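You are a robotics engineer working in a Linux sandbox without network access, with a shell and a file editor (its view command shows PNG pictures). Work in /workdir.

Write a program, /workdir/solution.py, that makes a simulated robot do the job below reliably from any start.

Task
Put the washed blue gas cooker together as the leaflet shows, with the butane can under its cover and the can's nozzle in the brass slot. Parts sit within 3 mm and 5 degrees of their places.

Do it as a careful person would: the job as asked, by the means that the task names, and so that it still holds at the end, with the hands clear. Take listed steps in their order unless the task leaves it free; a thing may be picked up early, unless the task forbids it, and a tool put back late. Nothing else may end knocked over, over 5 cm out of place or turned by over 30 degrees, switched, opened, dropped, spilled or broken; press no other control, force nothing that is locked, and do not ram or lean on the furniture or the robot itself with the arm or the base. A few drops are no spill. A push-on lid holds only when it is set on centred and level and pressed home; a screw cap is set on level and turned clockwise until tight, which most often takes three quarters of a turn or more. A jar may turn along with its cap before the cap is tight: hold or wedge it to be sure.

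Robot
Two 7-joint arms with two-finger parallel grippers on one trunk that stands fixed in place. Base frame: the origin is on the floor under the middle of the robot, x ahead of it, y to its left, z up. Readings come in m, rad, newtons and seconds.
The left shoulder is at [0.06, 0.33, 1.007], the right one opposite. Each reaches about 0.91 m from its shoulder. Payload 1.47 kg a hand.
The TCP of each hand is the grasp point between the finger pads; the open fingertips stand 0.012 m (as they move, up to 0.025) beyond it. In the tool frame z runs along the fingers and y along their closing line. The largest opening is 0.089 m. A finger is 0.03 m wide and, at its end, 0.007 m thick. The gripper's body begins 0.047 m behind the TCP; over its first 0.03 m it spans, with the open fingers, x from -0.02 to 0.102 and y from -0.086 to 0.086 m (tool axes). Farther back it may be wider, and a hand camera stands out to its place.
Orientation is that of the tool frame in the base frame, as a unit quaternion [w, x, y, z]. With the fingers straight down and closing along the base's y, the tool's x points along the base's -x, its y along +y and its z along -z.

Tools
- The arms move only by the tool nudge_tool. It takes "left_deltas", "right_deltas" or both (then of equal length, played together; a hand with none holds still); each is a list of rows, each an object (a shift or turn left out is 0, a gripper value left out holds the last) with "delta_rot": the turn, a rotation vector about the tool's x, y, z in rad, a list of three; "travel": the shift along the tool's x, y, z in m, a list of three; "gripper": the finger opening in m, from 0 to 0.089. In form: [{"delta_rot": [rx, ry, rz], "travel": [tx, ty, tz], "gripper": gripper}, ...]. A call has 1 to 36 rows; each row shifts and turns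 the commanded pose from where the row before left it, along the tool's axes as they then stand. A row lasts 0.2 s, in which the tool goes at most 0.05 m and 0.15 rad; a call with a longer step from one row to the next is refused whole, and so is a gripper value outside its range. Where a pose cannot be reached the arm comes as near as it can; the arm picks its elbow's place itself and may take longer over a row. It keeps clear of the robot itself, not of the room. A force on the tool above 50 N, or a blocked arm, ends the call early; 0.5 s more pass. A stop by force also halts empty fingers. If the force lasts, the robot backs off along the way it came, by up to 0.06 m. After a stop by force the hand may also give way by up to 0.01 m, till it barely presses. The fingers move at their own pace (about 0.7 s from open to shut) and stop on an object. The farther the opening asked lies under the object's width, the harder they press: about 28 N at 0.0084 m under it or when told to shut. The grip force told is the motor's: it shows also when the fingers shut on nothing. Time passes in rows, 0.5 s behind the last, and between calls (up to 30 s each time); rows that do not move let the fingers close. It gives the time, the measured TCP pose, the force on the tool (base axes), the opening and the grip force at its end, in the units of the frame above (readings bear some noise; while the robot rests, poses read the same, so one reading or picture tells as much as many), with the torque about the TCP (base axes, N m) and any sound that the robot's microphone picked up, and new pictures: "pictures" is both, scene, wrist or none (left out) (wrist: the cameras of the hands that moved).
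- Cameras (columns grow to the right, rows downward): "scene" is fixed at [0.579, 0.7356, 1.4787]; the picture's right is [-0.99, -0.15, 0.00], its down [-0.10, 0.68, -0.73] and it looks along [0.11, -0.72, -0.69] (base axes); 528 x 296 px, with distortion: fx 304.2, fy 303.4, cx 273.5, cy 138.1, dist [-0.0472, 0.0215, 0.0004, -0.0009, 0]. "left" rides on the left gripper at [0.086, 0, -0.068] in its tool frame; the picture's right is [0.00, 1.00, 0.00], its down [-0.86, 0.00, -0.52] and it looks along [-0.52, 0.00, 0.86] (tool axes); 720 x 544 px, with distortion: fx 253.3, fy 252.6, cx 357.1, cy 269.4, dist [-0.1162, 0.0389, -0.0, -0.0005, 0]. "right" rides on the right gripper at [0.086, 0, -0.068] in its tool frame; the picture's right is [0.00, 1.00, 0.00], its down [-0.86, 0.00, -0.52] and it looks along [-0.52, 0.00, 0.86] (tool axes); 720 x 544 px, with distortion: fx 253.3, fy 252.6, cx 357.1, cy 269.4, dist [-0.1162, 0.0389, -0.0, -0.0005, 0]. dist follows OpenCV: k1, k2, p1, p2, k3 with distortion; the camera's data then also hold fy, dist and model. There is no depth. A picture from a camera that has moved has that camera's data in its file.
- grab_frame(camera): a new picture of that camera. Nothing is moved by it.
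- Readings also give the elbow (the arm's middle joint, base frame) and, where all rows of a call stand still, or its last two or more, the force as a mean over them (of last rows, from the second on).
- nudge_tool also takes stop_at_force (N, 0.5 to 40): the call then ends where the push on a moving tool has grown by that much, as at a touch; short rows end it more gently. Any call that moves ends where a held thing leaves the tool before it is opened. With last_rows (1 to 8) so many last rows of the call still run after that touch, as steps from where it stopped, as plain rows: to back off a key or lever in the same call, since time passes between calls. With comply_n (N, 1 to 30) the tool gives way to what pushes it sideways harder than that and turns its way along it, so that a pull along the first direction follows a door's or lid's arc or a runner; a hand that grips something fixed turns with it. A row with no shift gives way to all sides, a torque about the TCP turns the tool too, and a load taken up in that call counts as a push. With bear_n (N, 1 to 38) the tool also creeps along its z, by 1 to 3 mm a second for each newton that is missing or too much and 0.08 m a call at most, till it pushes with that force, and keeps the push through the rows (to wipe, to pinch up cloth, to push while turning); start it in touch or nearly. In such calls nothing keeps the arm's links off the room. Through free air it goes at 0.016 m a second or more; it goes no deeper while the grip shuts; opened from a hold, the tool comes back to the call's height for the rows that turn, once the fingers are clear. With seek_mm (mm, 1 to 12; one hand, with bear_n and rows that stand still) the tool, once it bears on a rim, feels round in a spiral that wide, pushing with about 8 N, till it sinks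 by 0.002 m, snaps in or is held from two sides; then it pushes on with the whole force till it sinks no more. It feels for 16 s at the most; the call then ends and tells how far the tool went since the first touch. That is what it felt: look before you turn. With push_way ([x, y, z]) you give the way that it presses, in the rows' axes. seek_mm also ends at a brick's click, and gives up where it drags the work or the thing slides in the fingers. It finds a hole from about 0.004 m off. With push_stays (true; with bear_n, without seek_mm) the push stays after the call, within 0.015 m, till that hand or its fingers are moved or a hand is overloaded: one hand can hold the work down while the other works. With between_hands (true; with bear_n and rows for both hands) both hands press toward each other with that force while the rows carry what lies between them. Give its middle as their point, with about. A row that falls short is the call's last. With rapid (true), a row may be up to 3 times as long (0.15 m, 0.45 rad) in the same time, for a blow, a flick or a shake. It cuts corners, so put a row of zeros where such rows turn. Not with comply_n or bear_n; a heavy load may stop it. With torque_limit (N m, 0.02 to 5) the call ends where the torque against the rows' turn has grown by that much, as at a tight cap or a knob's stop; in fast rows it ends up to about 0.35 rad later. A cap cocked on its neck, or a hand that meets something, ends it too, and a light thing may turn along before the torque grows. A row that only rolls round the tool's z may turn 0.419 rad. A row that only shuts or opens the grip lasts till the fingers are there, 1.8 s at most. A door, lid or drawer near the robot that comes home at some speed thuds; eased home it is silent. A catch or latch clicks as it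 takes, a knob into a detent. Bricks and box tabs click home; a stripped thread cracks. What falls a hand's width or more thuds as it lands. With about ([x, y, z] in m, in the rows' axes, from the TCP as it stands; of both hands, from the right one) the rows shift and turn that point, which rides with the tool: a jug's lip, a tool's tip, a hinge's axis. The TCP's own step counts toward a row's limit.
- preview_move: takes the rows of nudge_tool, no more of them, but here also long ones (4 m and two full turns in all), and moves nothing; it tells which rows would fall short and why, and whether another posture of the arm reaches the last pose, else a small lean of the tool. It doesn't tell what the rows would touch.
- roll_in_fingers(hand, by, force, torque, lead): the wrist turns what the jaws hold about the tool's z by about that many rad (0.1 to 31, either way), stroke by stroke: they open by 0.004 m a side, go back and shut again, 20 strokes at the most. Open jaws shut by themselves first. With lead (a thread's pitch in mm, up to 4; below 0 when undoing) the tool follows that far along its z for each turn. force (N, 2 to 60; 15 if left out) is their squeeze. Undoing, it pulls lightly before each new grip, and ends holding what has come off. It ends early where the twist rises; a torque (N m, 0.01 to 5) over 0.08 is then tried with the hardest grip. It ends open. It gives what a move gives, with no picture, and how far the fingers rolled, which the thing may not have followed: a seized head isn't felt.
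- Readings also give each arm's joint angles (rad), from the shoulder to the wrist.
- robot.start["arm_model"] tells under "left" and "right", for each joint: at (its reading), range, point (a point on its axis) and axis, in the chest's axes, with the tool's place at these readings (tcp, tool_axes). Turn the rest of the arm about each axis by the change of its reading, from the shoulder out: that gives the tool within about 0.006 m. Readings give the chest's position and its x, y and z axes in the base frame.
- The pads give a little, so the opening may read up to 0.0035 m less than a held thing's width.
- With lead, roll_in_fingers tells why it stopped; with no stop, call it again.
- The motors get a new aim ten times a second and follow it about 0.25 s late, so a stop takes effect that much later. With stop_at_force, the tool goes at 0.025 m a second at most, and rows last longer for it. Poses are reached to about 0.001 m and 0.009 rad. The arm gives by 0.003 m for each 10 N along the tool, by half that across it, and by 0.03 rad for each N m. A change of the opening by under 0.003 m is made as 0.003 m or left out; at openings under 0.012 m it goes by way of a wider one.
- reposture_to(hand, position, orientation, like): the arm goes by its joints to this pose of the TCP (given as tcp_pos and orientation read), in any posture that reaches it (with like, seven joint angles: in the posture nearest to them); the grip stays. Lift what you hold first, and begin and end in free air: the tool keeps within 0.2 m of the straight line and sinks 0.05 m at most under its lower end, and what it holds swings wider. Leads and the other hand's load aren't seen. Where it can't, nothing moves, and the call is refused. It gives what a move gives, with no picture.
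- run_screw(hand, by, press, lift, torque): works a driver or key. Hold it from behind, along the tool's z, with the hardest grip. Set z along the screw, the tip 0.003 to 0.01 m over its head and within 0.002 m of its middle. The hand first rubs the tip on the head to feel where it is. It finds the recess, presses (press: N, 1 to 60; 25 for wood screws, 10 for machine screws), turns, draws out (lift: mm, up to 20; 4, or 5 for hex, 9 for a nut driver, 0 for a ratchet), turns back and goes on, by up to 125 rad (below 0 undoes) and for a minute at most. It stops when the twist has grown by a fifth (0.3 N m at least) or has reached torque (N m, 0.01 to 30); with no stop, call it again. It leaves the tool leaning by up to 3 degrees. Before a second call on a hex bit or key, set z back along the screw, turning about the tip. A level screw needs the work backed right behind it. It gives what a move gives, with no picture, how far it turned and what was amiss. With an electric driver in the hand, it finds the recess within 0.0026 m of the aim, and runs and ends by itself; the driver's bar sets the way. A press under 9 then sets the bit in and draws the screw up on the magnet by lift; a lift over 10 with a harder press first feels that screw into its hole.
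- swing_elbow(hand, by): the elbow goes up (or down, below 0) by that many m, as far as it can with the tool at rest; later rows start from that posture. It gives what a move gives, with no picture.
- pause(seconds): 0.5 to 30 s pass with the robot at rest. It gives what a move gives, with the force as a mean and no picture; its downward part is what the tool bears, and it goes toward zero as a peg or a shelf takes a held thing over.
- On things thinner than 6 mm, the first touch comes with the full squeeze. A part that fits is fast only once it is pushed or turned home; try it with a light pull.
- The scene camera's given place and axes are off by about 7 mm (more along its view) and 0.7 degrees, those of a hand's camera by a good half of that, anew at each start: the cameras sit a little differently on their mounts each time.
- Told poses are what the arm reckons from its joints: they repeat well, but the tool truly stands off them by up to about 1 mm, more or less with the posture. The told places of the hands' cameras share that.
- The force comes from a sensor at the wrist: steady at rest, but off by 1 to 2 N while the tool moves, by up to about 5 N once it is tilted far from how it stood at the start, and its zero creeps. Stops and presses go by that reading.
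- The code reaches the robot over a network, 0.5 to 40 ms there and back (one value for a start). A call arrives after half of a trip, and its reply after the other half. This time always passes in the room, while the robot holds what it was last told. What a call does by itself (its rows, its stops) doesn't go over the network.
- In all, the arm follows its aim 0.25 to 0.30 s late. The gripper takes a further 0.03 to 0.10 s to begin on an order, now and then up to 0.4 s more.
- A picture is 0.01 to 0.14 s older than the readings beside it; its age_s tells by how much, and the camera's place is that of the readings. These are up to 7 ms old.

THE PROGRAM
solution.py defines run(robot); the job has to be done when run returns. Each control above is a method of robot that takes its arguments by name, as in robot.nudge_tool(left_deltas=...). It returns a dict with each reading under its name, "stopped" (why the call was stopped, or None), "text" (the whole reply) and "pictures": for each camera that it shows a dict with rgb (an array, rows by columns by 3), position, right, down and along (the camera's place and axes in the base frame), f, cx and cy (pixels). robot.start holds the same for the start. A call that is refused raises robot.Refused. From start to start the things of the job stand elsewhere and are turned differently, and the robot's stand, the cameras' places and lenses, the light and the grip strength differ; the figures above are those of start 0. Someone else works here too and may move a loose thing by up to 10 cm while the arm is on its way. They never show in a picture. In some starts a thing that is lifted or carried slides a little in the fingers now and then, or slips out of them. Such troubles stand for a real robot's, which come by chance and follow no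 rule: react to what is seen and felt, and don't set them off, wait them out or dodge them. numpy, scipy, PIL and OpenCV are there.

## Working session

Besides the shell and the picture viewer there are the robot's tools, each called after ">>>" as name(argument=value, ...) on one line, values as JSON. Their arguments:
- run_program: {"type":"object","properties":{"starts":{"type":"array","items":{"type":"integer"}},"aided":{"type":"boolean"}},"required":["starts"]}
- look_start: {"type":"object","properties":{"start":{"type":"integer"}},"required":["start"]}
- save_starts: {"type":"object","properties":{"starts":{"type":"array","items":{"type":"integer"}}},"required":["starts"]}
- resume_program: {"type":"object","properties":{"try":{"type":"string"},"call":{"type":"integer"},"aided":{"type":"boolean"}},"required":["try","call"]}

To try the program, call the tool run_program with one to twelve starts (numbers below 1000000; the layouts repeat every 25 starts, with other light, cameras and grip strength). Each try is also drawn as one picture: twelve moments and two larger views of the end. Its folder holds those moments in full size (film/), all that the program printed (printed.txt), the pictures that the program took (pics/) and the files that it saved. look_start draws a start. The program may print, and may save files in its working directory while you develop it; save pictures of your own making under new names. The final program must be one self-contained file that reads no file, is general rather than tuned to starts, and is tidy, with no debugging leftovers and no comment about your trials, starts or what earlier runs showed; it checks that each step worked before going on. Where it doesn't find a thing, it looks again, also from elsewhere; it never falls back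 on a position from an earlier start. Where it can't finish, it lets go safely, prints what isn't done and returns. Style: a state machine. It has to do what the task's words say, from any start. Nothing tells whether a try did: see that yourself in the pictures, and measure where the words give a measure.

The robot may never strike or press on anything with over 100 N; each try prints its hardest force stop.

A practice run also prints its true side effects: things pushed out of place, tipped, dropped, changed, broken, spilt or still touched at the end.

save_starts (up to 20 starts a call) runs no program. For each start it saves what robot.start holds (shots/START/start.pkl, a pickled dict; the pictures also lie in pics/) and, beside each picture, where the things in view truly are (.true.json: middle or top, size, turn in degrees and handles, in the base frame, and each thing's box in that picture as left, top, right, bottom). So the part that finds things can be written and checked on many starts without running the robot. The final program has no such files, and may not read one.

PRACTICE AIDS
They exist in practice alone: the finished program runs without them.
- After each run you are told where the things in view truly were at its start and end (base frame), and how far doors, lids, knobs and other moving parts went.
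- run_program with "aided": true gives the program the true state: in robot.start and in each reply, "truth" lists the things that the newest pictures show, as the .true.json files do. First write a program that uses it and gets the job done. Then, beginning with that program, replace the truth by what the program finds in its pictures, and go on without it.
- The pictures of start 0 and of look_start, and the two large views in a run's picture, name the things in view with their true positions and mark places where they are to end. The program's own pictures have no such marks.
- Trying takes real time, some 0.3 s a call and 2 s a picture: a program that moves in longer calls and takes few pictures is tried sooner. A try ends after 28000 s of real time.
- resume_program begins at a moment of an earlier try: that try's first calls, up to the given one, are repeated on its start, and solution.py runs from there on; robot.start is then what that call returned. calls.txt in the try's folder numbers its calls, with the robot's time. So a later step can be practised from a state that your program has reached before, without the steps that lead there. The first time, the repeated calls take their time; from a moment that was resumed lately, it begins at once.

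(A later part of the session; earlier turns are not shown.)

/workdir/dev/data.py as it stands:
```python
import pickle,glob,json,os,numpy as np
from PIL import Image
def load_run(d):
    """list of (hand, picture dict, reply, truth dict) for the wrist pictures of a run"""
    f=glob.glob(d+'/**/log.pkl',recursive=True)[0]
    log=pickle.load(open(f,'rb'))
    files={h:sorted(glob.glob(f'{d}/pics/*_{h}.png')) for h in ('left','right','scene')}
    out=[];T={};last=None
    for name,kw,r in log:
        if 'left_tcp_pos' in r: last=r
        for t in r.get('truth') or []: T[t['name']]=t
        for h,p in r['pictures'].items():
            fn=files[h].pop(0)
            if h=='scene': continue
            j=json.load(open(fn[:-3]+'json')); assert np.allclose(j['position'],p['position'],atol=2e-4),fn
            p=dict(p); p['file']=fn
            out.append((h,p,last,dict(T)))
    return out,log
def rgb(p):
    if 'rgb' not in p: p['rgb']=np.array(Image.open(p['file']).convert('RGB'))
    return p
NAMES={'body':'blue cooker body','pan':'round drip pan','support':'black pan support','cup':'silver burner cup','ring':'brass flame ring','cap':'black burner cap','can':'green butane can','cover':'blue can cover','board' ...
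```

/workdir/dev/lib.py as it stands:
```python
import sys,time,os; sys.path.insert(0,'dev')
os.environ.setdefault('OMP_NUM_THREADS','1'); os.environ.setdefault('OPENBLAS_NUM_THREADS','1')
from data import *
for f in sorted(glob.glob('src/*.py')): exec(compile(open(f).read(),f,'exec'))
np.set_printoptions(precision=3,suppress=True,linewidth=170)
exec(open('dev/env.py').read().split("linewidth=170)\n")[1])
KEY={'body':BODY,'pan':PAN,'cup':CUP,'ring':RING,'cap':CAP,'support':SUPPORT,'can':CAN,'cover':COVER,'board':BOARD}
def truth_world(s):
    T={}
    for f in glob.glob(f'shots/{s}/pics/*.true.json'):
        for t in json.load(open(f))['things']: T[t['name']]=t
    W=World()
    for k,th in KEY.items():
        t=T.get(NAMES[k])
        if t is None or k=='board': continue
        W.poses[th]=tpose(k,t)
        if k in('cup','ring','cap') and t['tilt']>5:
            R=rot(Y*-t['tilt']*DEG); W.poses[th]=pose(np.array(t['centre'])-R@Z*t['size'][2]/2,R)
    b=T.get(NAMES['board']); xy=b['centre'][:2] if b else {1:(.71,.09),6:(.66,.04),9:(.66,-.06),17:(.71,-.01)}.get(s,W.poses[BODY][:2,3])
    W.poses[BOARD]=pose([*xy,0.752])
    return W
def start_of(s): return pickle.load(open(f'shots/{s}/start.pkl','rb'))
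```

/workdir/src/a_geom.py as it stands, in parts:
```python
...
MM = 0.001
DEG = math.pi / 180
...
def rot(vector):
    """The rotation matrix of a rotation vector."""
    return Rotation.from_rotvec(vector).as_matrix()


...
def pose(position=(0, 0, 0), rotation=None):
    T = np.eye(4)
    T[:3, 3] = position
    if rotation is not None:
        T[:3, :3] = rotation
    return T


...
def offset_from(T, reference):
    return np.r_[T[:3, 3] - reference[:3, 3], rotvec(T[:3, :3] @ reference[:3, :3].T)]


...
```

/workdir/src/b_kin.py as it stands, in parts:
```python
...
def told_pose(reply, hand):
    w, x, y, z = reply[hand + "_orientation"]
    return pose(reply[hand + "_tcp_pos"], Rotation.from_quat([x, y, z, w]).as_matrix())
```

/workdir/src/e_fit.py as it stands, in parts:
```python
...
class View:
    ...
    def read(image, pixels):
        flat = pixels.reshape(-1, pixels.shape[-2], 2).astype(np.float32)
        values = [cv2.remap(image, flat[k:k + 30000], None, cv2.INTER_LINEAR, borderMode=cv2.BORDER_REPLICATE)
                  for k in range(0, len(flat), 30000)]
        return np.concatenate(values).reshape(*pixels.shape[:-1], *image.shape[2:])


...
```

```bash
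cd /workdir && cut -c1-190 runs/011_start25/dev.log | head -230
```

```text
#0 SURVEY
   #1 reposture 
   #2 reposture 
   #4 reposture 
   #6 reposture 
   #8 reposture 
   #9 reposture 
   #11 reposture 
   #13 reposture 
   #15 reposture 
   find cooker body () m0.51 s1116 at[696.8  -8.1 750.8] err[-2.   0.9 -0.8] yaw-0.2 tilt0.4/0
   find can cover () m0.79 s308 at[ 632.3 -367.5  752. ] err[-0.7  0.5  0. ] yaw0.1 tilt0.0/0
   find butane can () m0.83 s550 at[ 630.1 -208.6  752. ] err[-0.9  0.4  0.5] yaw0.0 tilt0.0/0
   find drip pan () m0.68 s716 at[780.2 223.3 752. ] err[1.2 0.3 0. ] yaw0.0 tilt0.0/0
   find pan support () m0.73 s1254 at[ 762.3 -245.5  752. ] err[-0.7  0.5  0.5] yaw-0.4 tilt0.0/0
   find brass ring () m0.79 s308 at[729.3 388.2 752. ] err[0.3 0.2 0.5] yaw0.0 tilt0.0/0
   find black cap () m0.84 s144 at[644.7 360.  752. ] err[ 0.7  0.  -0. ] yaw0.0 tilt0.0/0
   find silver cup () m0.70 s659 at[536.6  53.9 751.4] err[-0.1  0.1  1.4] yaw0.0 tilt34.1/35
   board [697.6  -7.8 752.1] [-1.2 -5.   8.3] [-0.7 -2.8  0.8]
#15 PLAN
#15 APPROACH drip pan left cost0.2 lean0 spot=False
   refind drip pan m0.79 s190 moved[-0.1  1.1 -0. ] err[0.6 1.4 0.1] yaw0.0 tilt0.0/0
#19 GRASP
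   opening 4.8 miss[-0.3 -0.1  0.6]
#25 LIFT
   held m0.74 s158 change[0.3 0.4 0.7][-0.3 -0.   0. ] err[ 0.9  1.  -0.6] yaw0.0 tilt0.4/1
#27 CARRY
   held m0.66 s156 change[ 0.1  0.2 -0.1][-0.3 -0.1  0. ] err[ 1.   0.4 -0.3] yaw0.0 tilt0.8/1
   refind cooker body m0.57 s113 moved[ 1.6  0.5 -0.5] err[ 0.8  0.4 -0.4] yaw-0.5 tilt0.3/0
#32 ALIGN
   held m0.67 s156 change[0.2 0.2 0.9][-0.4 -0.   0. ] err[ 1.1  0.5 -0.1] yaw0.0 tilt0.5/0
   refind cooker body m0.59 s102 moved[0.4 0.3 0.4] err[ 1.1  0.5 -0. ] yaw-0.4 tilt0.5/0
#34 INSERT
   #40 stopped: stopped in row 9 (left hand): the force on the tool changed by as much as was asked; the commanded pose now lies on the row's line, as far along as the tool got F[-1.1 -0.4 -
   at[ 0.7 -0.5 27.5] F[-0.1 -0.2 -1.1]
#41 ALIGN
   held m0.68 s156 change[ 0.1  0.2 -0.5][0.  0.1 0. ] err[ 1.3  0.7 -0. ] yaw0.0 tilt0.5/0
   refind cooker body m0.57 s101 moved[-0.1  0.1  0. ] err[ 1.   0.6 -0. ] yaw-0.4 tilt0.6/0
#43 INSERT
   #46 stopped: stopped in row 16 (left hand): the force on the tool changed by as much as was asked; the commanded pose now lies on the row's line, as far along as the tool got F[-0.1 -1.2 
   at[-0.7  0.7  0.5] F[-0.1 -1.2  0.3]
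#46 RELEASE
#51 INSPECT
   refind cooker body m0.65 s203 moved[-0.7 -0.3 -0.5] err[ 0.7  0.5 -0.4] yaw-0.5 tilt0.2/0
   seating drip pan e0.38 m0.82 s179 off[-0.8 -0.4  0.3] err[ 0.4  1.3 -0.2] yaw0.0 tilt0.2/0
#52 PLAN
#52 APPROACH silver cup right cost0.2 lean23 spot=False
   refind silver cup m0.75 s151 moved[ 2.4 -0.5 -0.5] err[ 1.5 -0.2 -0.8] yaw0.0 tilt36.6/35
#59 GRASP
   opening 51.6 miss[ 0.3 -0.   0.6]
#65 LIFT
   held m0.72 s150 change[ 0.2 -0.2 -0.5][-0.3  0.  -0.1] err[ 1.  -0.1 -0.1] yaw0.0 tilt36.4/36
#67 CARRY
   held m0.63 s150 change[-0.3 -0.   0.1][-0.1 -0.9 -0. ] err[-1.5  0.2 -0.8] yaw0.0 tilt1.3/2
   refind cooker body m0.73 s247 moved[-1.4 -1.   1.2] err[-1.  -0.3  0.7] yaw-0.4 tilt0.1/0
#72 ALIGN
   held m0.65 s150 change[ 1.1  0.  -0.4][0.  1.8 0. ] err[-0.6  0.   0.4] yaw0.0 tilt1.8/2
   refind cooker body m0.72 s244 moved[ 0.1 -0.  -0.1] err[-0.8 -0.4  0.6] yaw-0.4 tilt0.0/0
#74 INSERT
   #80 stopped: stopped in row 9 (right hand): the force on the tool changed by as much as was asked; the commanded pose now lies on the row's line, as far along as the tool got F[-0.4 -0.2 
   at[-0.  -0.5 24.5] F[ 0.2  0.  -0.5]
#81 ALIGN
   held m0.68 s152 change[-0.3  0.1  0.1][ 0.1 -0.6  0. ] err[-0.5  0.5  0.4] yaw0.0 tilt0.7/1
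   refind cooker body m0.71 s244 moved[-0.1  0.2  0.3] err[-0.9 -0.2  0.8] yaw-0.4 tilt0.0/0
#83 INSERT
   #89 stopped: stopped in row 9 (right hand): the force on the tool changed by as much as was asked; the commanded pose now lies on the row's line, as far along as the tool got F[ 0.1 -0.8 
   at[-1.   0.7 24.1] F[ 0.   0.1 -0.5]
#90 ALIGN
   held m0.65 s150 change[ 0. -0. -0.][0.6 0.2 0.2] err[-0.5  0.  -0. ] yaw0.0 tilt0.9/1
   refind cooker body m0.73 s244 moved[ 0.  -0.3 -0.1] err[-0.9 -0.5  0.8] yaw-0.4 tilt0.1/0
#92 INSERT
   #98 stopped: stopped in row 16 (right hand): the force on the tool changed by as much as was asked; the commanded pose now lies on the row's line, as far along as the tool got F[ 0.1 -0.1
   at[ 0.1 -0.6 -0.7] F[ 0.1 -0.1  0.7]
#98 RELEASE
#103 INSPECT
   refind cooker body m0.74 s269 moved[ 0.1  0.5 -0.3] err[-0.8 -0.1  0.4] yaw-0.4 tilt0.0/0
   seating silver cup e0.45 m0.72 s139 off[0.4 0.3 0.3] err[-0.4  0.5  0.6] yaw0.0 tilt1.8/0
#104 PLAN
#104 APPROACH brass ring left cost0.5 lean15 spot=False
   refind brass ring m0.77 s118 moved[ 0.6  0.2 -0. ] err[0.9 0.3 0.6] yaw0.0 tilt0.0/0
#110 GRASP
   opening 53.5 miss[-0.9 -0.1 -0.7]
#116 LIFT
   #117 stopped: stopped in row 9 (left hand): the held thing left the tool; the commanded pose is now the measured one F[ 0.7  0.4 -0.7] open23.3
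   SETBACK stopped in row 9 (left hand): the held thing left the tool; the commanded pose is now the measured one
#117 RECOVER
   #118 stopped: stopped in row 1 (left hand): the held thing left the tool; the commanded pose is now the measured one F[ 0.7  0.  -0.2] open0.0
   held m0.15 s90 change[-0.5 -0.1 13.7][ -0.4 -21.2  -0.2] err[ 7.2  8.6 27.5] yaw0.0 tilt21.0/0
   SETBACK the brass ring is not in the hand
#119 RECOVER
#122 SEARCH
   find brass ring (False,) m0.80 s349 at[730.1 381.  752.1] err[ 0.1 -0.   0.6] yaw0.0 tilt0.0/0
   find brass ring (True,) m0.80 s349 at[730.1 381.  752.1] err[ 0.1 -0.   0.6] yaw0.0 tilt0.0/0
#135 PLAN
#135 APPROACH brass ring left cost0.5 lean15 spot=False
   refind brass ring m0.78 s118 moved[0.2 0.  0. ] err[ 0.3 -0.   0.6] yaw0.0 tilt0.0/0
#139 GRASP
   opening 53.5 miss[ 0.3  0.  -0.1]
#145 LIFT
   held m0.74 s112 change[-2.3 -0.1  0.7][-0.  -1.1 -0. ] err[-0.4  0.6 -1.7] yaw0.0 tilt1.2/0
#147 CARRY
   #149 stopped: stopped in row 9 (left hand): the held thing left the tool; the commanded pose is now the measured one F[ 0.9 -0.4 -0.7] open0.0
   SETBACK stopped in row 9 (left hand): the held thing left the tool; the commanded pose is now the measured one
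#149 RECOVER
   held m0.01 s52 change[-0.5  0.   1.8][0.1 0.1 0. ] err[ -4.5 -48.3 131.6] yaw0.0 tilt1.3/0
   SETBACK the brass ring is not in the hand
#151 RECOVER
#154 SEARCH
   find brass ring (False,) m0.76 s346 at[717.1 231.9 752.1] err[0.1 0.9 0.6] yaw0.0 tilt0.0/0
   find brass ring (True,) m0.76 s346 at[717.1 231.9 752.1] err[0.1 0.9 0.6] yaw0.0 tilt0.0/0
#166 PLAN
#166 APPROACH brass ring left cost0.5 lean15 spot=False
   find brass ring () None
   refind brass ring m0.46 s112 moved[ 0.5 -0.   0. ] err[0.6 0.9 0.6] yaw0.0 tilt0.0/0
#170 GRASP
   opening 54.0 miss[-0.1  0.1  0.1]
#176 LIFT
   held m0.49 s106 change[-1.8  0.   0.1][-0.3 -0.5  0.1] err[ 0.6 -0.6  0.3] yaw0.0 tilt0.4/0
#178 CARRY
   held m0.36 s106 change[ 0.8 -0.  -0.8][ 0.1  0.3 -0. ] err[1.3 0.8 0.9] yaw0.0 tilt0.5/1
   refind cooker body m0.63 s148 moved[ 1.8  0.1 -0.6] err[ 1.  -0.1 -0.1] yaw-0.5 tilt0.2/0
#183 ALIGN
   held m0.33 s106 change[-0.2 -0.   0.2][-0.  -0.2  0. ] err[1.1 0.3 0.5] yaw0.0 tilt0.2/0
   refind cooker body m0.56 s134 moved[-0.1  0.2 -0.3] err[ 1.   0.1 -0.4] yaw-0.4 tilt0.2/0
#185 INSERT
   #191 stopped: stopped in row 9 (left hand): the force on the tool changed by as much as was asked; the commanded pose now lies on the row's line, as far along as the tool got F[-0.1 -1.  
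   at[-0.2 -0.5  2. ] F[-0.1 -1.   0.3]
#191 RELEASE
#196 INSPECT
   refind cooker body m0.69 s238 moved[ 0.  -0.   0.3] err[ 0.9  0.2 -0.2] yaw-0.4 tilt0.2/0
   seating brass ring einf m0.32 s112 off[ 1.5  0.5 -0.5] err[ 0.2 -0.4 -0.6] yaw0.0 tilt1.0/0
   refind cooker body m0.72 s744 moved[-0.8 -0.1 -0.2] err[ 0.1  0.1 -0.4] yaw-0.5 tilt0.2/0
   seating brass ring e0.65 m0.45 s344 off[0.4 1.2 1.1] err[0.1 0.8 0.7] yaw0.0 tilt1.7/0
#205 PLAN
#205 APPROACH black cap left cost0.5 lean15 spot=False
   refind black cap m0.74 s72 moved[ 0.9 -0.1  0. ] err[1.4 0.  0.1] yaw0.0 tilt0.0/0
#209 GRASP
   opening 55.9 miss[-0.1  0.5  0. ]
#215 LIFT
   held m0.72 s71 change[ 0.9  0.4 -0.8][0.2 3.9 0. ] err[ 1.8 -0.3  0.2] yaw0.0 tilt4.1/0
#217 CARRY
   #219 stopped: stopped in row 7 (left hand): the held thing left the tool; the commanded pose is now the measured one F[0.2 0.3 0.1] open0.0
   SETBACK stopped in row 7 (left hand): the held thing left the tool; the commanded pose is now the measured one
#219 RECOVER
   held m0.01 s48 change[-1.2 -0.  -3. ][ 0.  -0.2  0. ] err[ -3.1 -60.8 110.9] yaw0.0 tilt2.2/0
   SETBACK the black cap is not in the hand
#221 RECOVER
#224 SEARCH
   find black cap (False,) m0.87 s216 at[667.6 325.  752.1] err[ 0.6 -0.   0.1] yaw0.0 tilt0.0/0
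   find black cap (True,) m0.87 s216 at[667.6 325.  752.1] err[ 0.6 -0.   0.1] yaw0.0 tilt0.0/0
#237 PLAN
#237 APPROACH black cap left cost0.5 lean15 spot=False
   refind black cap m0.74 s72 moved[0.6 0.2 0. ] err[1.2 0.1 0.1] yaw0.0 tilt0.0/0
#242 GRASP
   opening 55.9 miss[-0.6 -0.1  0.5]
#248 LIFT
   #250 stopped: stopped in row 1 (left hand): the held thing left the tool; the commanded pose is now the measured one F[0.2 0.3 0.2] open0.0
   held m0.30 s58 change[24.9 -0.  -0.5][ 0.1 27.   0. ] err[-24.6   2.8  45.8] yaw0.0 tilt27.1/0
   SETBACK the black cap is not in the hand
#250 RECOVER
#253 SEARCH
   find black cap (False,) m0.87 s216 at[680.7 337.8 752.1] err[0.7 0.8 0.1] yaw0.0 tilt0.0/0
   find black cap (True,) m0.87 s216 at[680.7 337.8 752.1] err[0.7 0.8 0.1] yaw0.0 tilt0.0/0
#266 PLAN
#266 APPROACH black cap left cost0.5 lean15 spot=False
   refind black cap m0.74 s72 moved[ 0.6 -0.   0. ] err[1.3 0.8 0.1] yaw0.0 tilt0.0/0
#271 GRASP
   opening 55.9 miss[-0.3 -0.4  0.6]
#277 LIFT
   held m0.72 s71 change[-0.4 -0.2 -0.7][-0.3  3.3 -0.1] err[ 2.  -0.1 -0.1] yaw0.0 tilt3.5/1
#279 CARRY
   held m0.72 s72 change[ 0.4 -0.1  0.4][-0.5 -4.3 -0.1] err[ 0.6  1.2 -0.8] yaw0.0 tilt4.6/4
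   refind cooker body m0.70 s255 moved[-0.2  0.5  0.4] err[0.3 0.6 0.1] yaw-0.5 tilt0.4/0
#284 ALIGN
   held m0.70 s72 change[-0.2  0.   0.2][-0.1 -0.5 -0. ] err[ 1.   1.4 -0.6] yaw0.0 tilt0.5/1
   refind cooker body m0.72 s252 moved[ 0.2 -0.2 -0.2] err[ 0.4  0.5 -0.1] yaw-0.5 tilt0.2/0
#286 INSERT
   #292 stopped: stopped in row 10 (left hand): the force on the tool changed by as much as was asked; the commanded pose now lies on the row's line, as far along as the tool got F[ 0.7 -1.4
   at[ 0.1 -0.5  1.1] F[ 0.7 -1.4  0.6]
#292 RELEASE
#297 INSPECT
   refind cooker body m0.69 s276 moved[-0.1  0.1  0. ] err[ 0.3  0.6 -0.1] yaw-0.5 tilt0.2/0
   seating black cap e0.87 m0.72 s72 off[-0.6  0.7  0.6] err[ 0.2  2.1 -1.1] yaw0.0 tilt3.4/0
#298 PLAN
#298 APPROACH pan support right cost0.0 lean0 spot=False
   refind pan support m0.64 s326 moved[-0.  -0.3  0. ] err[-0.6  0.1  0.6] yaw-0.4 tilt0.0/0
#305 GRASP
   opening 4.8 miss[ 0.5 -0.1 -0.2]
#311 LIFT
   #312 stopped: stopped in row 9 (right hand): the held thing left the tool; the commanded pose is now the measured one F[-0.3  0.1  0.3] open0.0
   SETBACK stopped in row 9 (right hand): the held thing left the tool; the commanded pose is now the measured one
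#312 RECOVER
   held m0.26 s317 change[-12.1   0.1  37.9][ -0.3 -15.1  -0. ] err[ 1.5  2.7 41.6] yaw-1.5 tilt15.1/0
   SETBACK the pan support is not in the hand
#314 RECOVER
#317 SEARCH
   find pan support (False,) m0.83 s996 at[ 757.6 -252.   752.1] err[-0.4  0.   0.6] yaw-0.2 tilt0.0/0
   find pan support (True,) m0.83 s996 at[ 757.6 -252.   752.1] err[-0.4  0.   0.6] yaw-0.2 tilt0.0/0
#329 PLAN
#329 APPROACH pan support right cost0.0 lean0 spot=False
   refind pan support m0.63 s324 moved[-0.3 -0.1  0. ] err[-0.7 -0.1  0.6] yaw-0.1 tilt0.0/0
#333 GRASP
   opening 4.8 miss[0.4 0.3 0. ]
#339 LIFT
   held m0.69 s293 change[ 0.1 -0.  -0.4][ 0.1  0.  -0.2] err[-1.  -0.4  1.1] yaw0.1 tilt0.2/0
#341 CARRY
   held m0.74 s292 change[-0.1 -0.   0.1][ 0.1 -0.2 -0. ] err[-0.7 -0.2  1. ] yaw-0.4 tilt0.4/0
   refind cooker body m0.73 s171 moved[-0.8 -0.8  0.5] err[-0.7 -0.4  0.4] yaw-0.3 tilt0.2/0
#346 ALIGN
   held m0.74 s292 change[-0.1 -0.   0. ][-0.  -0.1 -0. ] err[ 0.  -0.5  0.5] yaw-0.4 tilt0.4/0
   refind cooker body m0.75 s158 moved[ 0.1 -0.2  0. ] err[-0.6 -0.5  0.4] yaw-0.3 tilt0.2/0
#348 INSERT
   #351 stopped: stopped in row 14 (right hand): the force on the tool changed by as much as was asked; the commanded pose now lies on the row's line, as far along as the tool got F[0.4 0.4 
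   at[0.3 0.1 0.3] F[0.4 0.4 0.5]
#351 RELEASE
#356 INSPECT
   refind cooker body m0.79 s226 moved[-0.1  0.3  0.1] err[-0.8 -0.2  0.5] yaw-0.3 tilt0.3/0
   seating pan support e1.37 m0.66 s319 off[-1.4  0.2  3.1] err[0.4 1.  4.3] yaw-0.0 tilt0.9/0
   refind cooker body m0.78 s673 moved[ 0.4  0.2 -0.9] err[-0.3  0.  -0.4] yaw-0.5 tilt0.3/0
   seating pan support e0.48 m0.67 s971 off[-0.8 -0.6  0.6] err[0.4 0.7 0.8] yaw-0.1 tilt0.2/0
#368 PLAN
#368 APPROACH butane can left cost0.7 lean60 spot=False
   refind butane can m0.71 s154 moved[-1.3  0.5 -0.5] err[-0.   0.9  0.1] yaw0.0 tilt1.8/0
#373 GRASP
   opening 55.9 miss[-0.2 -0.8 -0.7]
#379 LIFT
   held m0.57 s110 change[-2.4 -0.2  1.9][-0.2 -2.   0.3] err[1.7 0.8 0.2] yaw0.0 tilt0.5/0
#381 CARRY
   held m0.60 s107 change[ 0.2 -0.  -0.4][ 0.1 -0.2 -0.1] err[0.5 0.3 0.3] yaw0.0 tilt89.6/90
   refind cooker body m0.74 s92 moved[ 0.6 -0.1  0.8] err[0.1 0.2 0.4] yaw-0.7 tilt0.2/0
```

View /workdir/runs/011_start25/film.png

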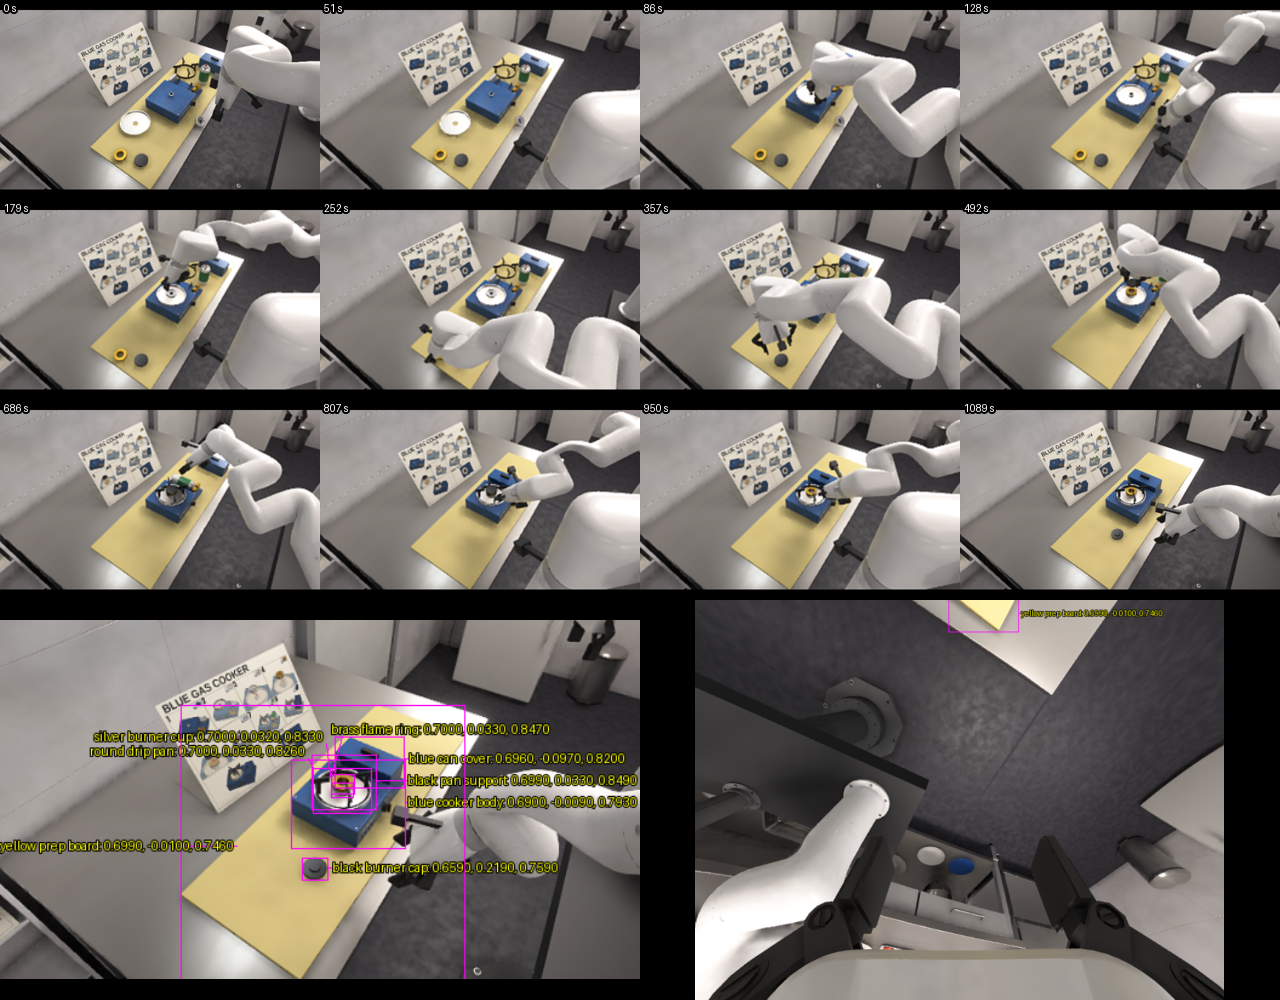

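```bash
cd /workdir && cut -c1-170 runs/011_start25/dev.log | sed 's/the force on the tool changed by as much.*//; s/; the commanded pose is now the measured one//' | tail -n +231 | head -150; cat runs/011_start25/calls.txt | sed -n '36,48p;112,119p' | cut -c1-200
```

```text
#385 ALIGN
   held m0.57 s107 change[ 0.1 -0.  -0. ][ 0.   0.  -0.1] err[-0.1  0.1 -0.7] yaw0.0 tilt90.1/91
   refind cooker body m0.72 s101 moved[-0.1  0.   0.1] err[-0.   0.3  0.5] yaw-0.7 tilt0.3/0
#387 INSERT
   #393 stopped: stopped in row 33 (left hand): 
   at[-1.1 -1.2 -0.3] F[ 0.9 -0.1 -0.7]
#393 RELEASE
#398 INSPECT
   refind cooker body m0.82 s199 moved[ 0.3  0.1 -0.4] err[0.2 0.2 0. ] yaw-0.6 tilt0.2/0
   seating butane can e1.44 m0.78 s157 off[-0.7  0.5  3.5] err[ 1.4 -0.1  2.7] yaw0.0 tilt91.6/90
   refind cooker body m0.74 s551 moved[-1.1 -0.3  0.1] err[-0.6 -0.2  0.2] yaw-0.4 tilt0.3/0
   seating butane can e0.82 m0.71 s457 off[-1.4 -1.2  1. ] err[-0.7  0.2  0.2] yaw0.0 tilt90.1/90
#410 PLAN
#410 APPROACH can cover right cost0.1 lean15 spot=False
   refind can cover m0.71 s166 moved[-0.4  0.1  0. ] err[-1.1  0.6  0.1] yaw0.1 tilt0.0/0
#414 GRASP
   opening 13.9 miss[-0.2  0.6 -0.7]
#420 LIFT
   held m0.63 s148 change[ 0.4 -0.2 -0.3][-0.3 -0.1 -0. ] err[-1.1  0.2  1.1] yaw0.2 tilt0.3/0
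#422 CARRY
   held m0.62 s138 change[ 0.4 -0.   0.3][-0.1  0.3  0.1] err[ 0.2 -0.4 -0.6] yaw-0.1 tilt0.8/0
   refind cooker body m0.67 s79 moved[-0.3 -0.6  0.1] err[-0.9 -0.4  0.3] yaw-0.4 tilt0.4/0
#426 ALIGN
   held m0.59 s148 change[ 0.  -0.1 -0. ][ 0.1  0.  -0.1] err[-0.7  0.1  0. ] yaw0.4 tilt0.5/1
   refind cooker body m0.63 s61 moved[0.2 0.4 0. ] err[-1.1 -0.1  0.2] yaw-0.3 tilt0.5/0
#428 INSERT
   #435 stopped: stopped in row 9 (right hand): 
   at[ 0.  -0.3 -0.4] F[-0.2 -0.3 -1.3]
#435 RELEASE
#440 INSPECT
   find cooker body () None
   refind cooker body None
   seating can cover e0.70 m0.84 s166 off[-0.6 -0.5 -1.6] err[-0.7  0.7 -0.4] yaw-0.4 tilt0.4/0
#441 PLAN
#441 REVIEW
   find cooker body () None
   refind cooker body None
   seating pan support e0.39 m0.79 s623 off[ 0.2 -0.   1. ] err[-0.5  0.2  1.4] yaw0.1 tilt0.2/0
   seating black cap e1.43 m0.66 s139 off[1.3 1.2 3.1] err[-1.3  0.   1.4] yaw0.0 tilt2.0/0
#449 PLAN
#449 SEARCH
   find cooker body (False,) m0.39 s752 at[699.9  74.3 751.9] err[19.  83.1  0.2] yaw179.6 tilt0.2/0
#461 PLAN
#461 APPROACH black cap right cost1.3 lean15 spot=False
   refind black cap m0.74 s72 moved[ 0.3 -0.2 -0.8] err[-1.2  0.1  0.6] yaw0.0 tilt1.2/0
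#465 GRASP
   opening 55.9 miss[0.4 0.6 0.7]
#471 LIFT
   held m0.72 s72 change[-0.7 -0.3  1.6][-0.6 -2.6 -0.2] err[-1.3  0.2 -0.6] yaw0.0 tilt1.5/0
#473 CARRY
   held m0.73 s72 change[ 0.  -0.1 -0. ][0.1 0.2 0. ] err[-1.3 -0.2 -0.9] yaw0.0 tilt0.3/1
   find cooker body () m0.37 s235 at[697.5  -8.1 750.2] err[-0.  -0.6 -1.2] yaw0.4 tilt3.0/0
   refind cooker body m0.37 s235 moved[ -2.4 -82.4  -1.7] err[-0.  -0.6 -1.2] yaw0.4 tilt3.0/0
#477 CARRY
   held m0.74 s72 change[-0.1 -0.   0. ][-0.1 -0.4 -0. ] err[-1.9  0.4 -0.2] yaw0.0 tilt3.1/2
   find cooker body () None
   refind cooker body None
#481 CARRY
#481 SEARCH
   find cooker body (False,) None
   find cooker body (False,) None
   find cooker body (False,) None
#537 CARRY
#537 SEARCH
   find cooker body (False,) None
   find cooker body (False,) None
   find cooker body (False,) None
#593 CARRY
#593 SEARCH
   find cooker body (False,) None
   #607 stopped: stopped in row 19 (right hand): the held thing left the tool F[-0.1  0.1  0. ] open0.0
   SETBACK stopped in row 19 (right hand): the held thing left the tool
#607 RECOVER
   held m0.23 s60 change[13.7 -0.  25.9][-0.  40.7 -0. ] err[-28.4  33.9 149.9] yaw0.0 tilt58.3/180
   SETBACK the black cap is not in the hand
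#609 RECOVER
#612 SEARCH
   find black cap (False,) m0.89 s216 at[660.  219.4 746.7] err[ 1.   0.5 -5.3] yaw0.0 tilt0.8/180
   find black cap (True,) m0.89 s216 at[660.  219.4 746.7] err[ 1.   0.5 -5.3] yaw0.0 tilt0.8/180
#628 PLAN
#628 GIVE_UP
36 81.5 s nudge_tool
37 82.3 s nudge_tool
38 83.0 s nudge_tool
39 83.8 s nudge_tool
40 86.2 s nudge_tool
41 87.3 s nudge_tool
42 88.1 s nudge_tool
43 89.1 s nudge_tool
44 90.2 s nudge_tool
45 91.0 s nudge_tool
46 94.8 s nudge_tool
47 95.8 s nudge_tool
48 96.8 s nudge_tool
112 197.3 s nudge_tool
113 200.3 s nudge_tool
114 202.7 s nudge_tool
115 204.4 s nudge_tool
116 205.4 s nudge_tool
117 208.2 s nudge_tool
118 208.7 s nudge_tool
119 209.6 s nudge_tool
```

```bash
cd /workdir && cat > dev/calls.py <<'EOF'
exec(open('dev/lib.py').read())
log=pickle.load(open(sys.argv[1]+'/log.pkl','rb')); last=None
a,b=int(sys.argv[2]),int(sys.argv[3])
for n,(name,kw,r) in enumerate(log):
    if 'left_tcp_pos' not in r: continue
    if a<=n<=b and name=='nudge_tool':
        h='left' if 'left_deltas' in kw else 'right'; T=told_pose(last,h); T0=T.copy()
        for row in kw[h+'_deltas']: T=T@pose(row.get('travel',(0,0,0)),rot(row.get('delta_rot',(0,0,0))))
        o=offset_from(told_pose(r,h),T); c=offset_from(T,T0)
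        print(n,r['t'],h[0],len(kw[h+'_deltas']),'cmd',np.round(c[:3]/MM,1),np.round(c[3:]/DEG,1),'miss',np.round(o[:3]/MM,1),np.round(o[3:]/DEG,1),'F',r[h+'_force'],round(r[h+'_opening']*1000,1),r[h+'_gripper_force'],'STOP' if r['stopped'] else '',r.get('sound',''))
    last=r
EOF
python dev/calls.py runs/011_start25 33 47; python dev/calls.py runs/011_start25 73 81;  python dev/calls.py runs/011_start25 113 119; python dev/calls.py runs/011_start25 248 250; python - <<'EOF'
import pickle
l=pickle.load(open('/workdir/runs/011_start25/log.pkl','rb'))
ks=set()
for n,(a,kw,r) in enumerate(l):
    for k in r:
        if k not in ks: ks.add(k); print(n,k,str(r[k])[:150]) if n>3 else 0
EOF
```

```text
33 78.7 l 7 cmd [  1.8   1.6 -31.3] [-0.4 -0.5 -0.3] miss [0.7 0.2 0. ] [-0.1 -0.3 -0.3] F [-0.2, -0.2, -1.2] 4.3 26.4  
34 79.7 l 2 cmd [0. 0. 0.] [0. 0. 0.] miss [-0.2  0.  -0.5] [0.1 0.1 0. ] F [-0.2, -0.3, -1.2] 4.8 26.4  
35 80.7 l 1 cmd [-0.4 -0.  -4.6] [-0.1 -0.3  0.3] miss [-0.1 -0.7 -0. ] [-0.1  0.2 -0.2] F [-0.2, -0.4, -1.5] 4.8 25.8  
36 81.5 l 1 cmd [0.1 0.7 0. ] [ 0.1 -0.2  0.2] miss [ 0.2  0.4 -0.7] [-0.1 -0.2  0.2] F [-0.2, -0.3, -1.3] 4.8 26.3  
37 82.3 l 1 cmd [-0.2 -0.4  0.7] [ 0.1  0.2 -0.2] miss [0.1 0.5 0.5] [-0.1 -0.2  0.2] F [-0.2, -0.2, -1.4] 4.8 27.2  
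38 83.0 l 1 cmd [-0.1 -0.5 -0.5] [ 0.1  0.2 -0.2] miss [-0.9 -0.2 -0. ] [-0.  -0.  -0.3] F [-0.3, -0.2, -1.2] 4.8 26.6  
39 83.8 l 1 cmd [0.9 0.2 0. ] [0.  0.  0.3] miss [ 0.6 -0.2 -0. ] [-0.2  0.5  0.2] F [-0.3, -0.3, -1.1] 4.8 26.9  
40 86.2 l 18 cmd [ -0.6   0.2 -26. ] [ 0.2 -0.5 -0.2] miss [-0.2 -0.1 17.8] [0.1 0.3 0.1] F [-1.1, -0.4, -1.2] 4.3 26.4 STOP 
41 87.3 l 3 cmd [-0.   0.  14.2] [0. 0. 0.] miss [ 0.9 -0.4  0.5] [ 0.1 -0.1  0. ] F [-0.1, -0.2, -1.1] 4.3 26.4  
42 88.1 l 1 cmd [-0.7  0.5 -0.5] [-0.1 -0.2 -0.1] miss [-0.4  0.7 -0.1] [0.1 0.2 0.1] F [0.0, -0.2, -1.3] 4.3 26.4  
43 89.1 l 2 cmd [0. 0. 0.] [0. 0. 0.] miss [ 0.1 -0.1  0.1] [0. 0. 0.] F [-0.1, -0.2, -1.3] 4.3 26.6  
44 90.2 l 2 cmd [-0.3 -0.2 -6.4] [ 0.1 -0.2 -0. ] miss [ 0.4 -0.8  0. ] [-0.1 -0.4 -0.4] F [-0.1, -0.2, -1.0] 4.3 26.6  
45 91.0 l 1 cmd [-0.4  0.8 -0. ] [0.1 0.4 0.4] miss [-0.2  0.2  0.1] [ 0.  -0.1  0.2] F [-0.2, 0.0, -0.9] 4.3 26.0  
46 94.8 l 18 cmd [  0.2  -0.2 -26.1] [-0.   0.1 -0.2] miss [-0.   0.1  5.5] [-0.1  0.1  0. ] F [-0.1, -1.2, 0.3] 4.3 26.6 STOP 
47 95.8 l 1 cmd [0. 0. 0.] [0. 0. 0.] miss [0.3 0.5 0.1] [0.4 0.4 0. ] F [0.0, -0.3, -0.2] 18.0 0.0  
73 145.7 r 6 cmd [ -2.1  -0.9 -29.3] [-0.9 -0.9  0.3] miss [0.1 0.6 0.7] [-0.5  0.1 -0.2] F [0.1, -0.1, -0.2] 51.6 27.6  
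74 146.7 r 2 cmd [0. 0. 0.] [0. 0. 0.] miss [ 0.1 -0.2  0.1] [ 0.   0.1 -0.1] F [-0.1, 0.0, -0.3] 51.6 27.6  
75 147.8 r 2 cmd [ 0.  -0.4 -7.5] [1.  1.5 0.3] miss [-0.6 -0.3 -1.1] [0.2 0.2 0. ] F [0.1, -0.1, -0.3] 51.6 28.0  
76 148.6 r 1 cmd [0.6 0.3 1.1] [-0.2 -0.2 -0. ] miss [-0.3 -0.3  0.3] [ 0.2  0.1 -0.1] F [0.1, 0.0, -0.4] 51.6 28.0  
77 149.4 r 1 cmd [ 0.3  0.3 -0.3] [-0.2 -0.1  0.1] miss [0.8 0.2 0. ] [-0.4 -0.2 -0. ] F [0.2, 0.0, -0.4] 51.6 27.7  
78 150.2 r 1 cmd [-0.8 -0.2 -0. ] [0.4 0.2 0. ] miss [-0.5 -0.3 -0.4] [ 0.2  0.2 -0.1] F [0.2, -0.2, -0.3] 51.6 27.7  
79 150.9 r 1 cmd [0.5 0.3 0.4] [-0.2 -0.2  0.1] miss [0.7 0.3 1. ] [ 0.2  0.1 -0.1] F [0.1, -0.1, -0.4] 51.6 27.6  
80 153.3 r 17 cmd [ -0.7  -0.3 -24. ] [-0.2 -0.1  0.1] miss [ 0.1 -0.3 14.6] [-0.4 -0.1  0.4] F [-0.4, -0.2, -0.4] 51.6 27.6 STOP 
81 154.4 r 3 cmd [ 0.  -0.  14.4] [0. 0. 0.] miss [-0.1 -0.2  0.5] [ 0.1 -0.1  0. ] F [0.2, 0.0, -0.5] 51.6 27.9  
113 200.3 l 12 cmd [ 12.3  -1.3 -42.7] [0.  0.1 6.5] miss [ 0.3 -0.2  1.3] [0.  0.  0.1] F [0.7, 0.0, -0.6] 79.9 0.1  
114 202.7 l 9 cmd [  6.1   1.  -25.4] [-0.  -0.  -0.1] miss [-0.8 -0.1 -0.7] [0.  0.2 0.1] F [0.5, 0.1, -0.5] 79.9 0.0  
115 204.4 l 1 cmd [0. 0. 0.] [0. 0. 0.] miss [-0.1  0.   0. ] [-0.  -0.   0.1] F [0.5, 0.2, -0.6] 53.5 27.3  
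116 205.4 l 2 cmd [0. 0. 0.] [0. 0. 0.] miss [0. 0. 0.] [0. 0. 0.] F [0.5, 0.2, -0.5] 53.5 28.1  
117 208.2 l 9 cmd [ 0.  0. 40.] [0. 0. 0.] miss [ 0.1 -0.   0.1] [ 0.  -0.1 -0. ] F [0.7, 0.4, -0.7] 23.3 3.1 STOP 
118 208.7 l 9 cmd [-0.  0. 40.] [0. 0. 0.] miss [  0.   -0.  -39.2] [0. 0. 0.] F [0.7, 0.0, -0.2] 0.0 22.1 STOP 
119 209.6 l 2 cmd [0. 0. 0.] [0. 0. 0.] miss [0.1 0.  0.2] [0. 0. 0.] F [0.6, 0.0, -0.3] 0.0 22.1  
248 424.6 l 2 cmd [0. 0. 0.] [0. 0. 0.] miss [0. 0. 0.] [0. 0. 0.] F [0.1, 0.3, 0.1] 55.9 28.0  
249 427.0 l 9 cmd [ 0.  0. 40.] [0. 0. 0.] miss [ 1.1 -0.1  1. ] [ 0.1 -0.1 -0. ] F [0.1, 0.4, 0.1] 54.0 2.1  
250 427.6 l 2 cmd [0. 0. 0.] [0. 0. 0.] miss [ 0.3  0.  -0.8] [-0.1  0.3  0. ] F [0.2, 0.3, 0.2] 0.0 19.8 STOP 
10 right joints allow a turn about the tool's z of [2.793, -3.142]
16 every row is in reach 
40 stopped in row 9 (left hand) the force on the tool changed by as much as was asked; the commanded pose now lies on the row's line, as far along as the tool got
46 stopped in row 16 (left hand) the force on the tool changed by as much as was asked; the commanded pose now lies on the row's line, as far along as the tool got
80 stopped in row 9 (right hand) the force on the tool changed by as much as was asked; the commanded pose now lies on the row's line, as far along as the tool got
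98 stopped in row 16 (right hand) the force on the tool changed by as much as was asked; the commanded pose now lies on the row's line, as far along as the tool got
118 stopped in row 1 (left hand) the held thing left the tool; the commanded pose is now the measured one
219 stopped in row 7 (left hand) the held thing left the tool; the commanded pose is now the measured one
292 stopped in row 10 (left hand) the force on the tool changed by as much as was asked; the commanded pose now lies on the row's line, as far along as the tool got
351 stopped in row 14 (right hand) the force on the tool changed by as much as was asked; the commanded pose now lies on the row's line, as far along as the tool got
393 stopped in row 33 (left hand) the force on the tool changed by as much as was asked; the commanded pose now lies on the row's line, as far along as the tool got
607 heard thud
607 stopped in row 19 (right hand) the held thing left the tool; the commanded pose is now the measured one
```

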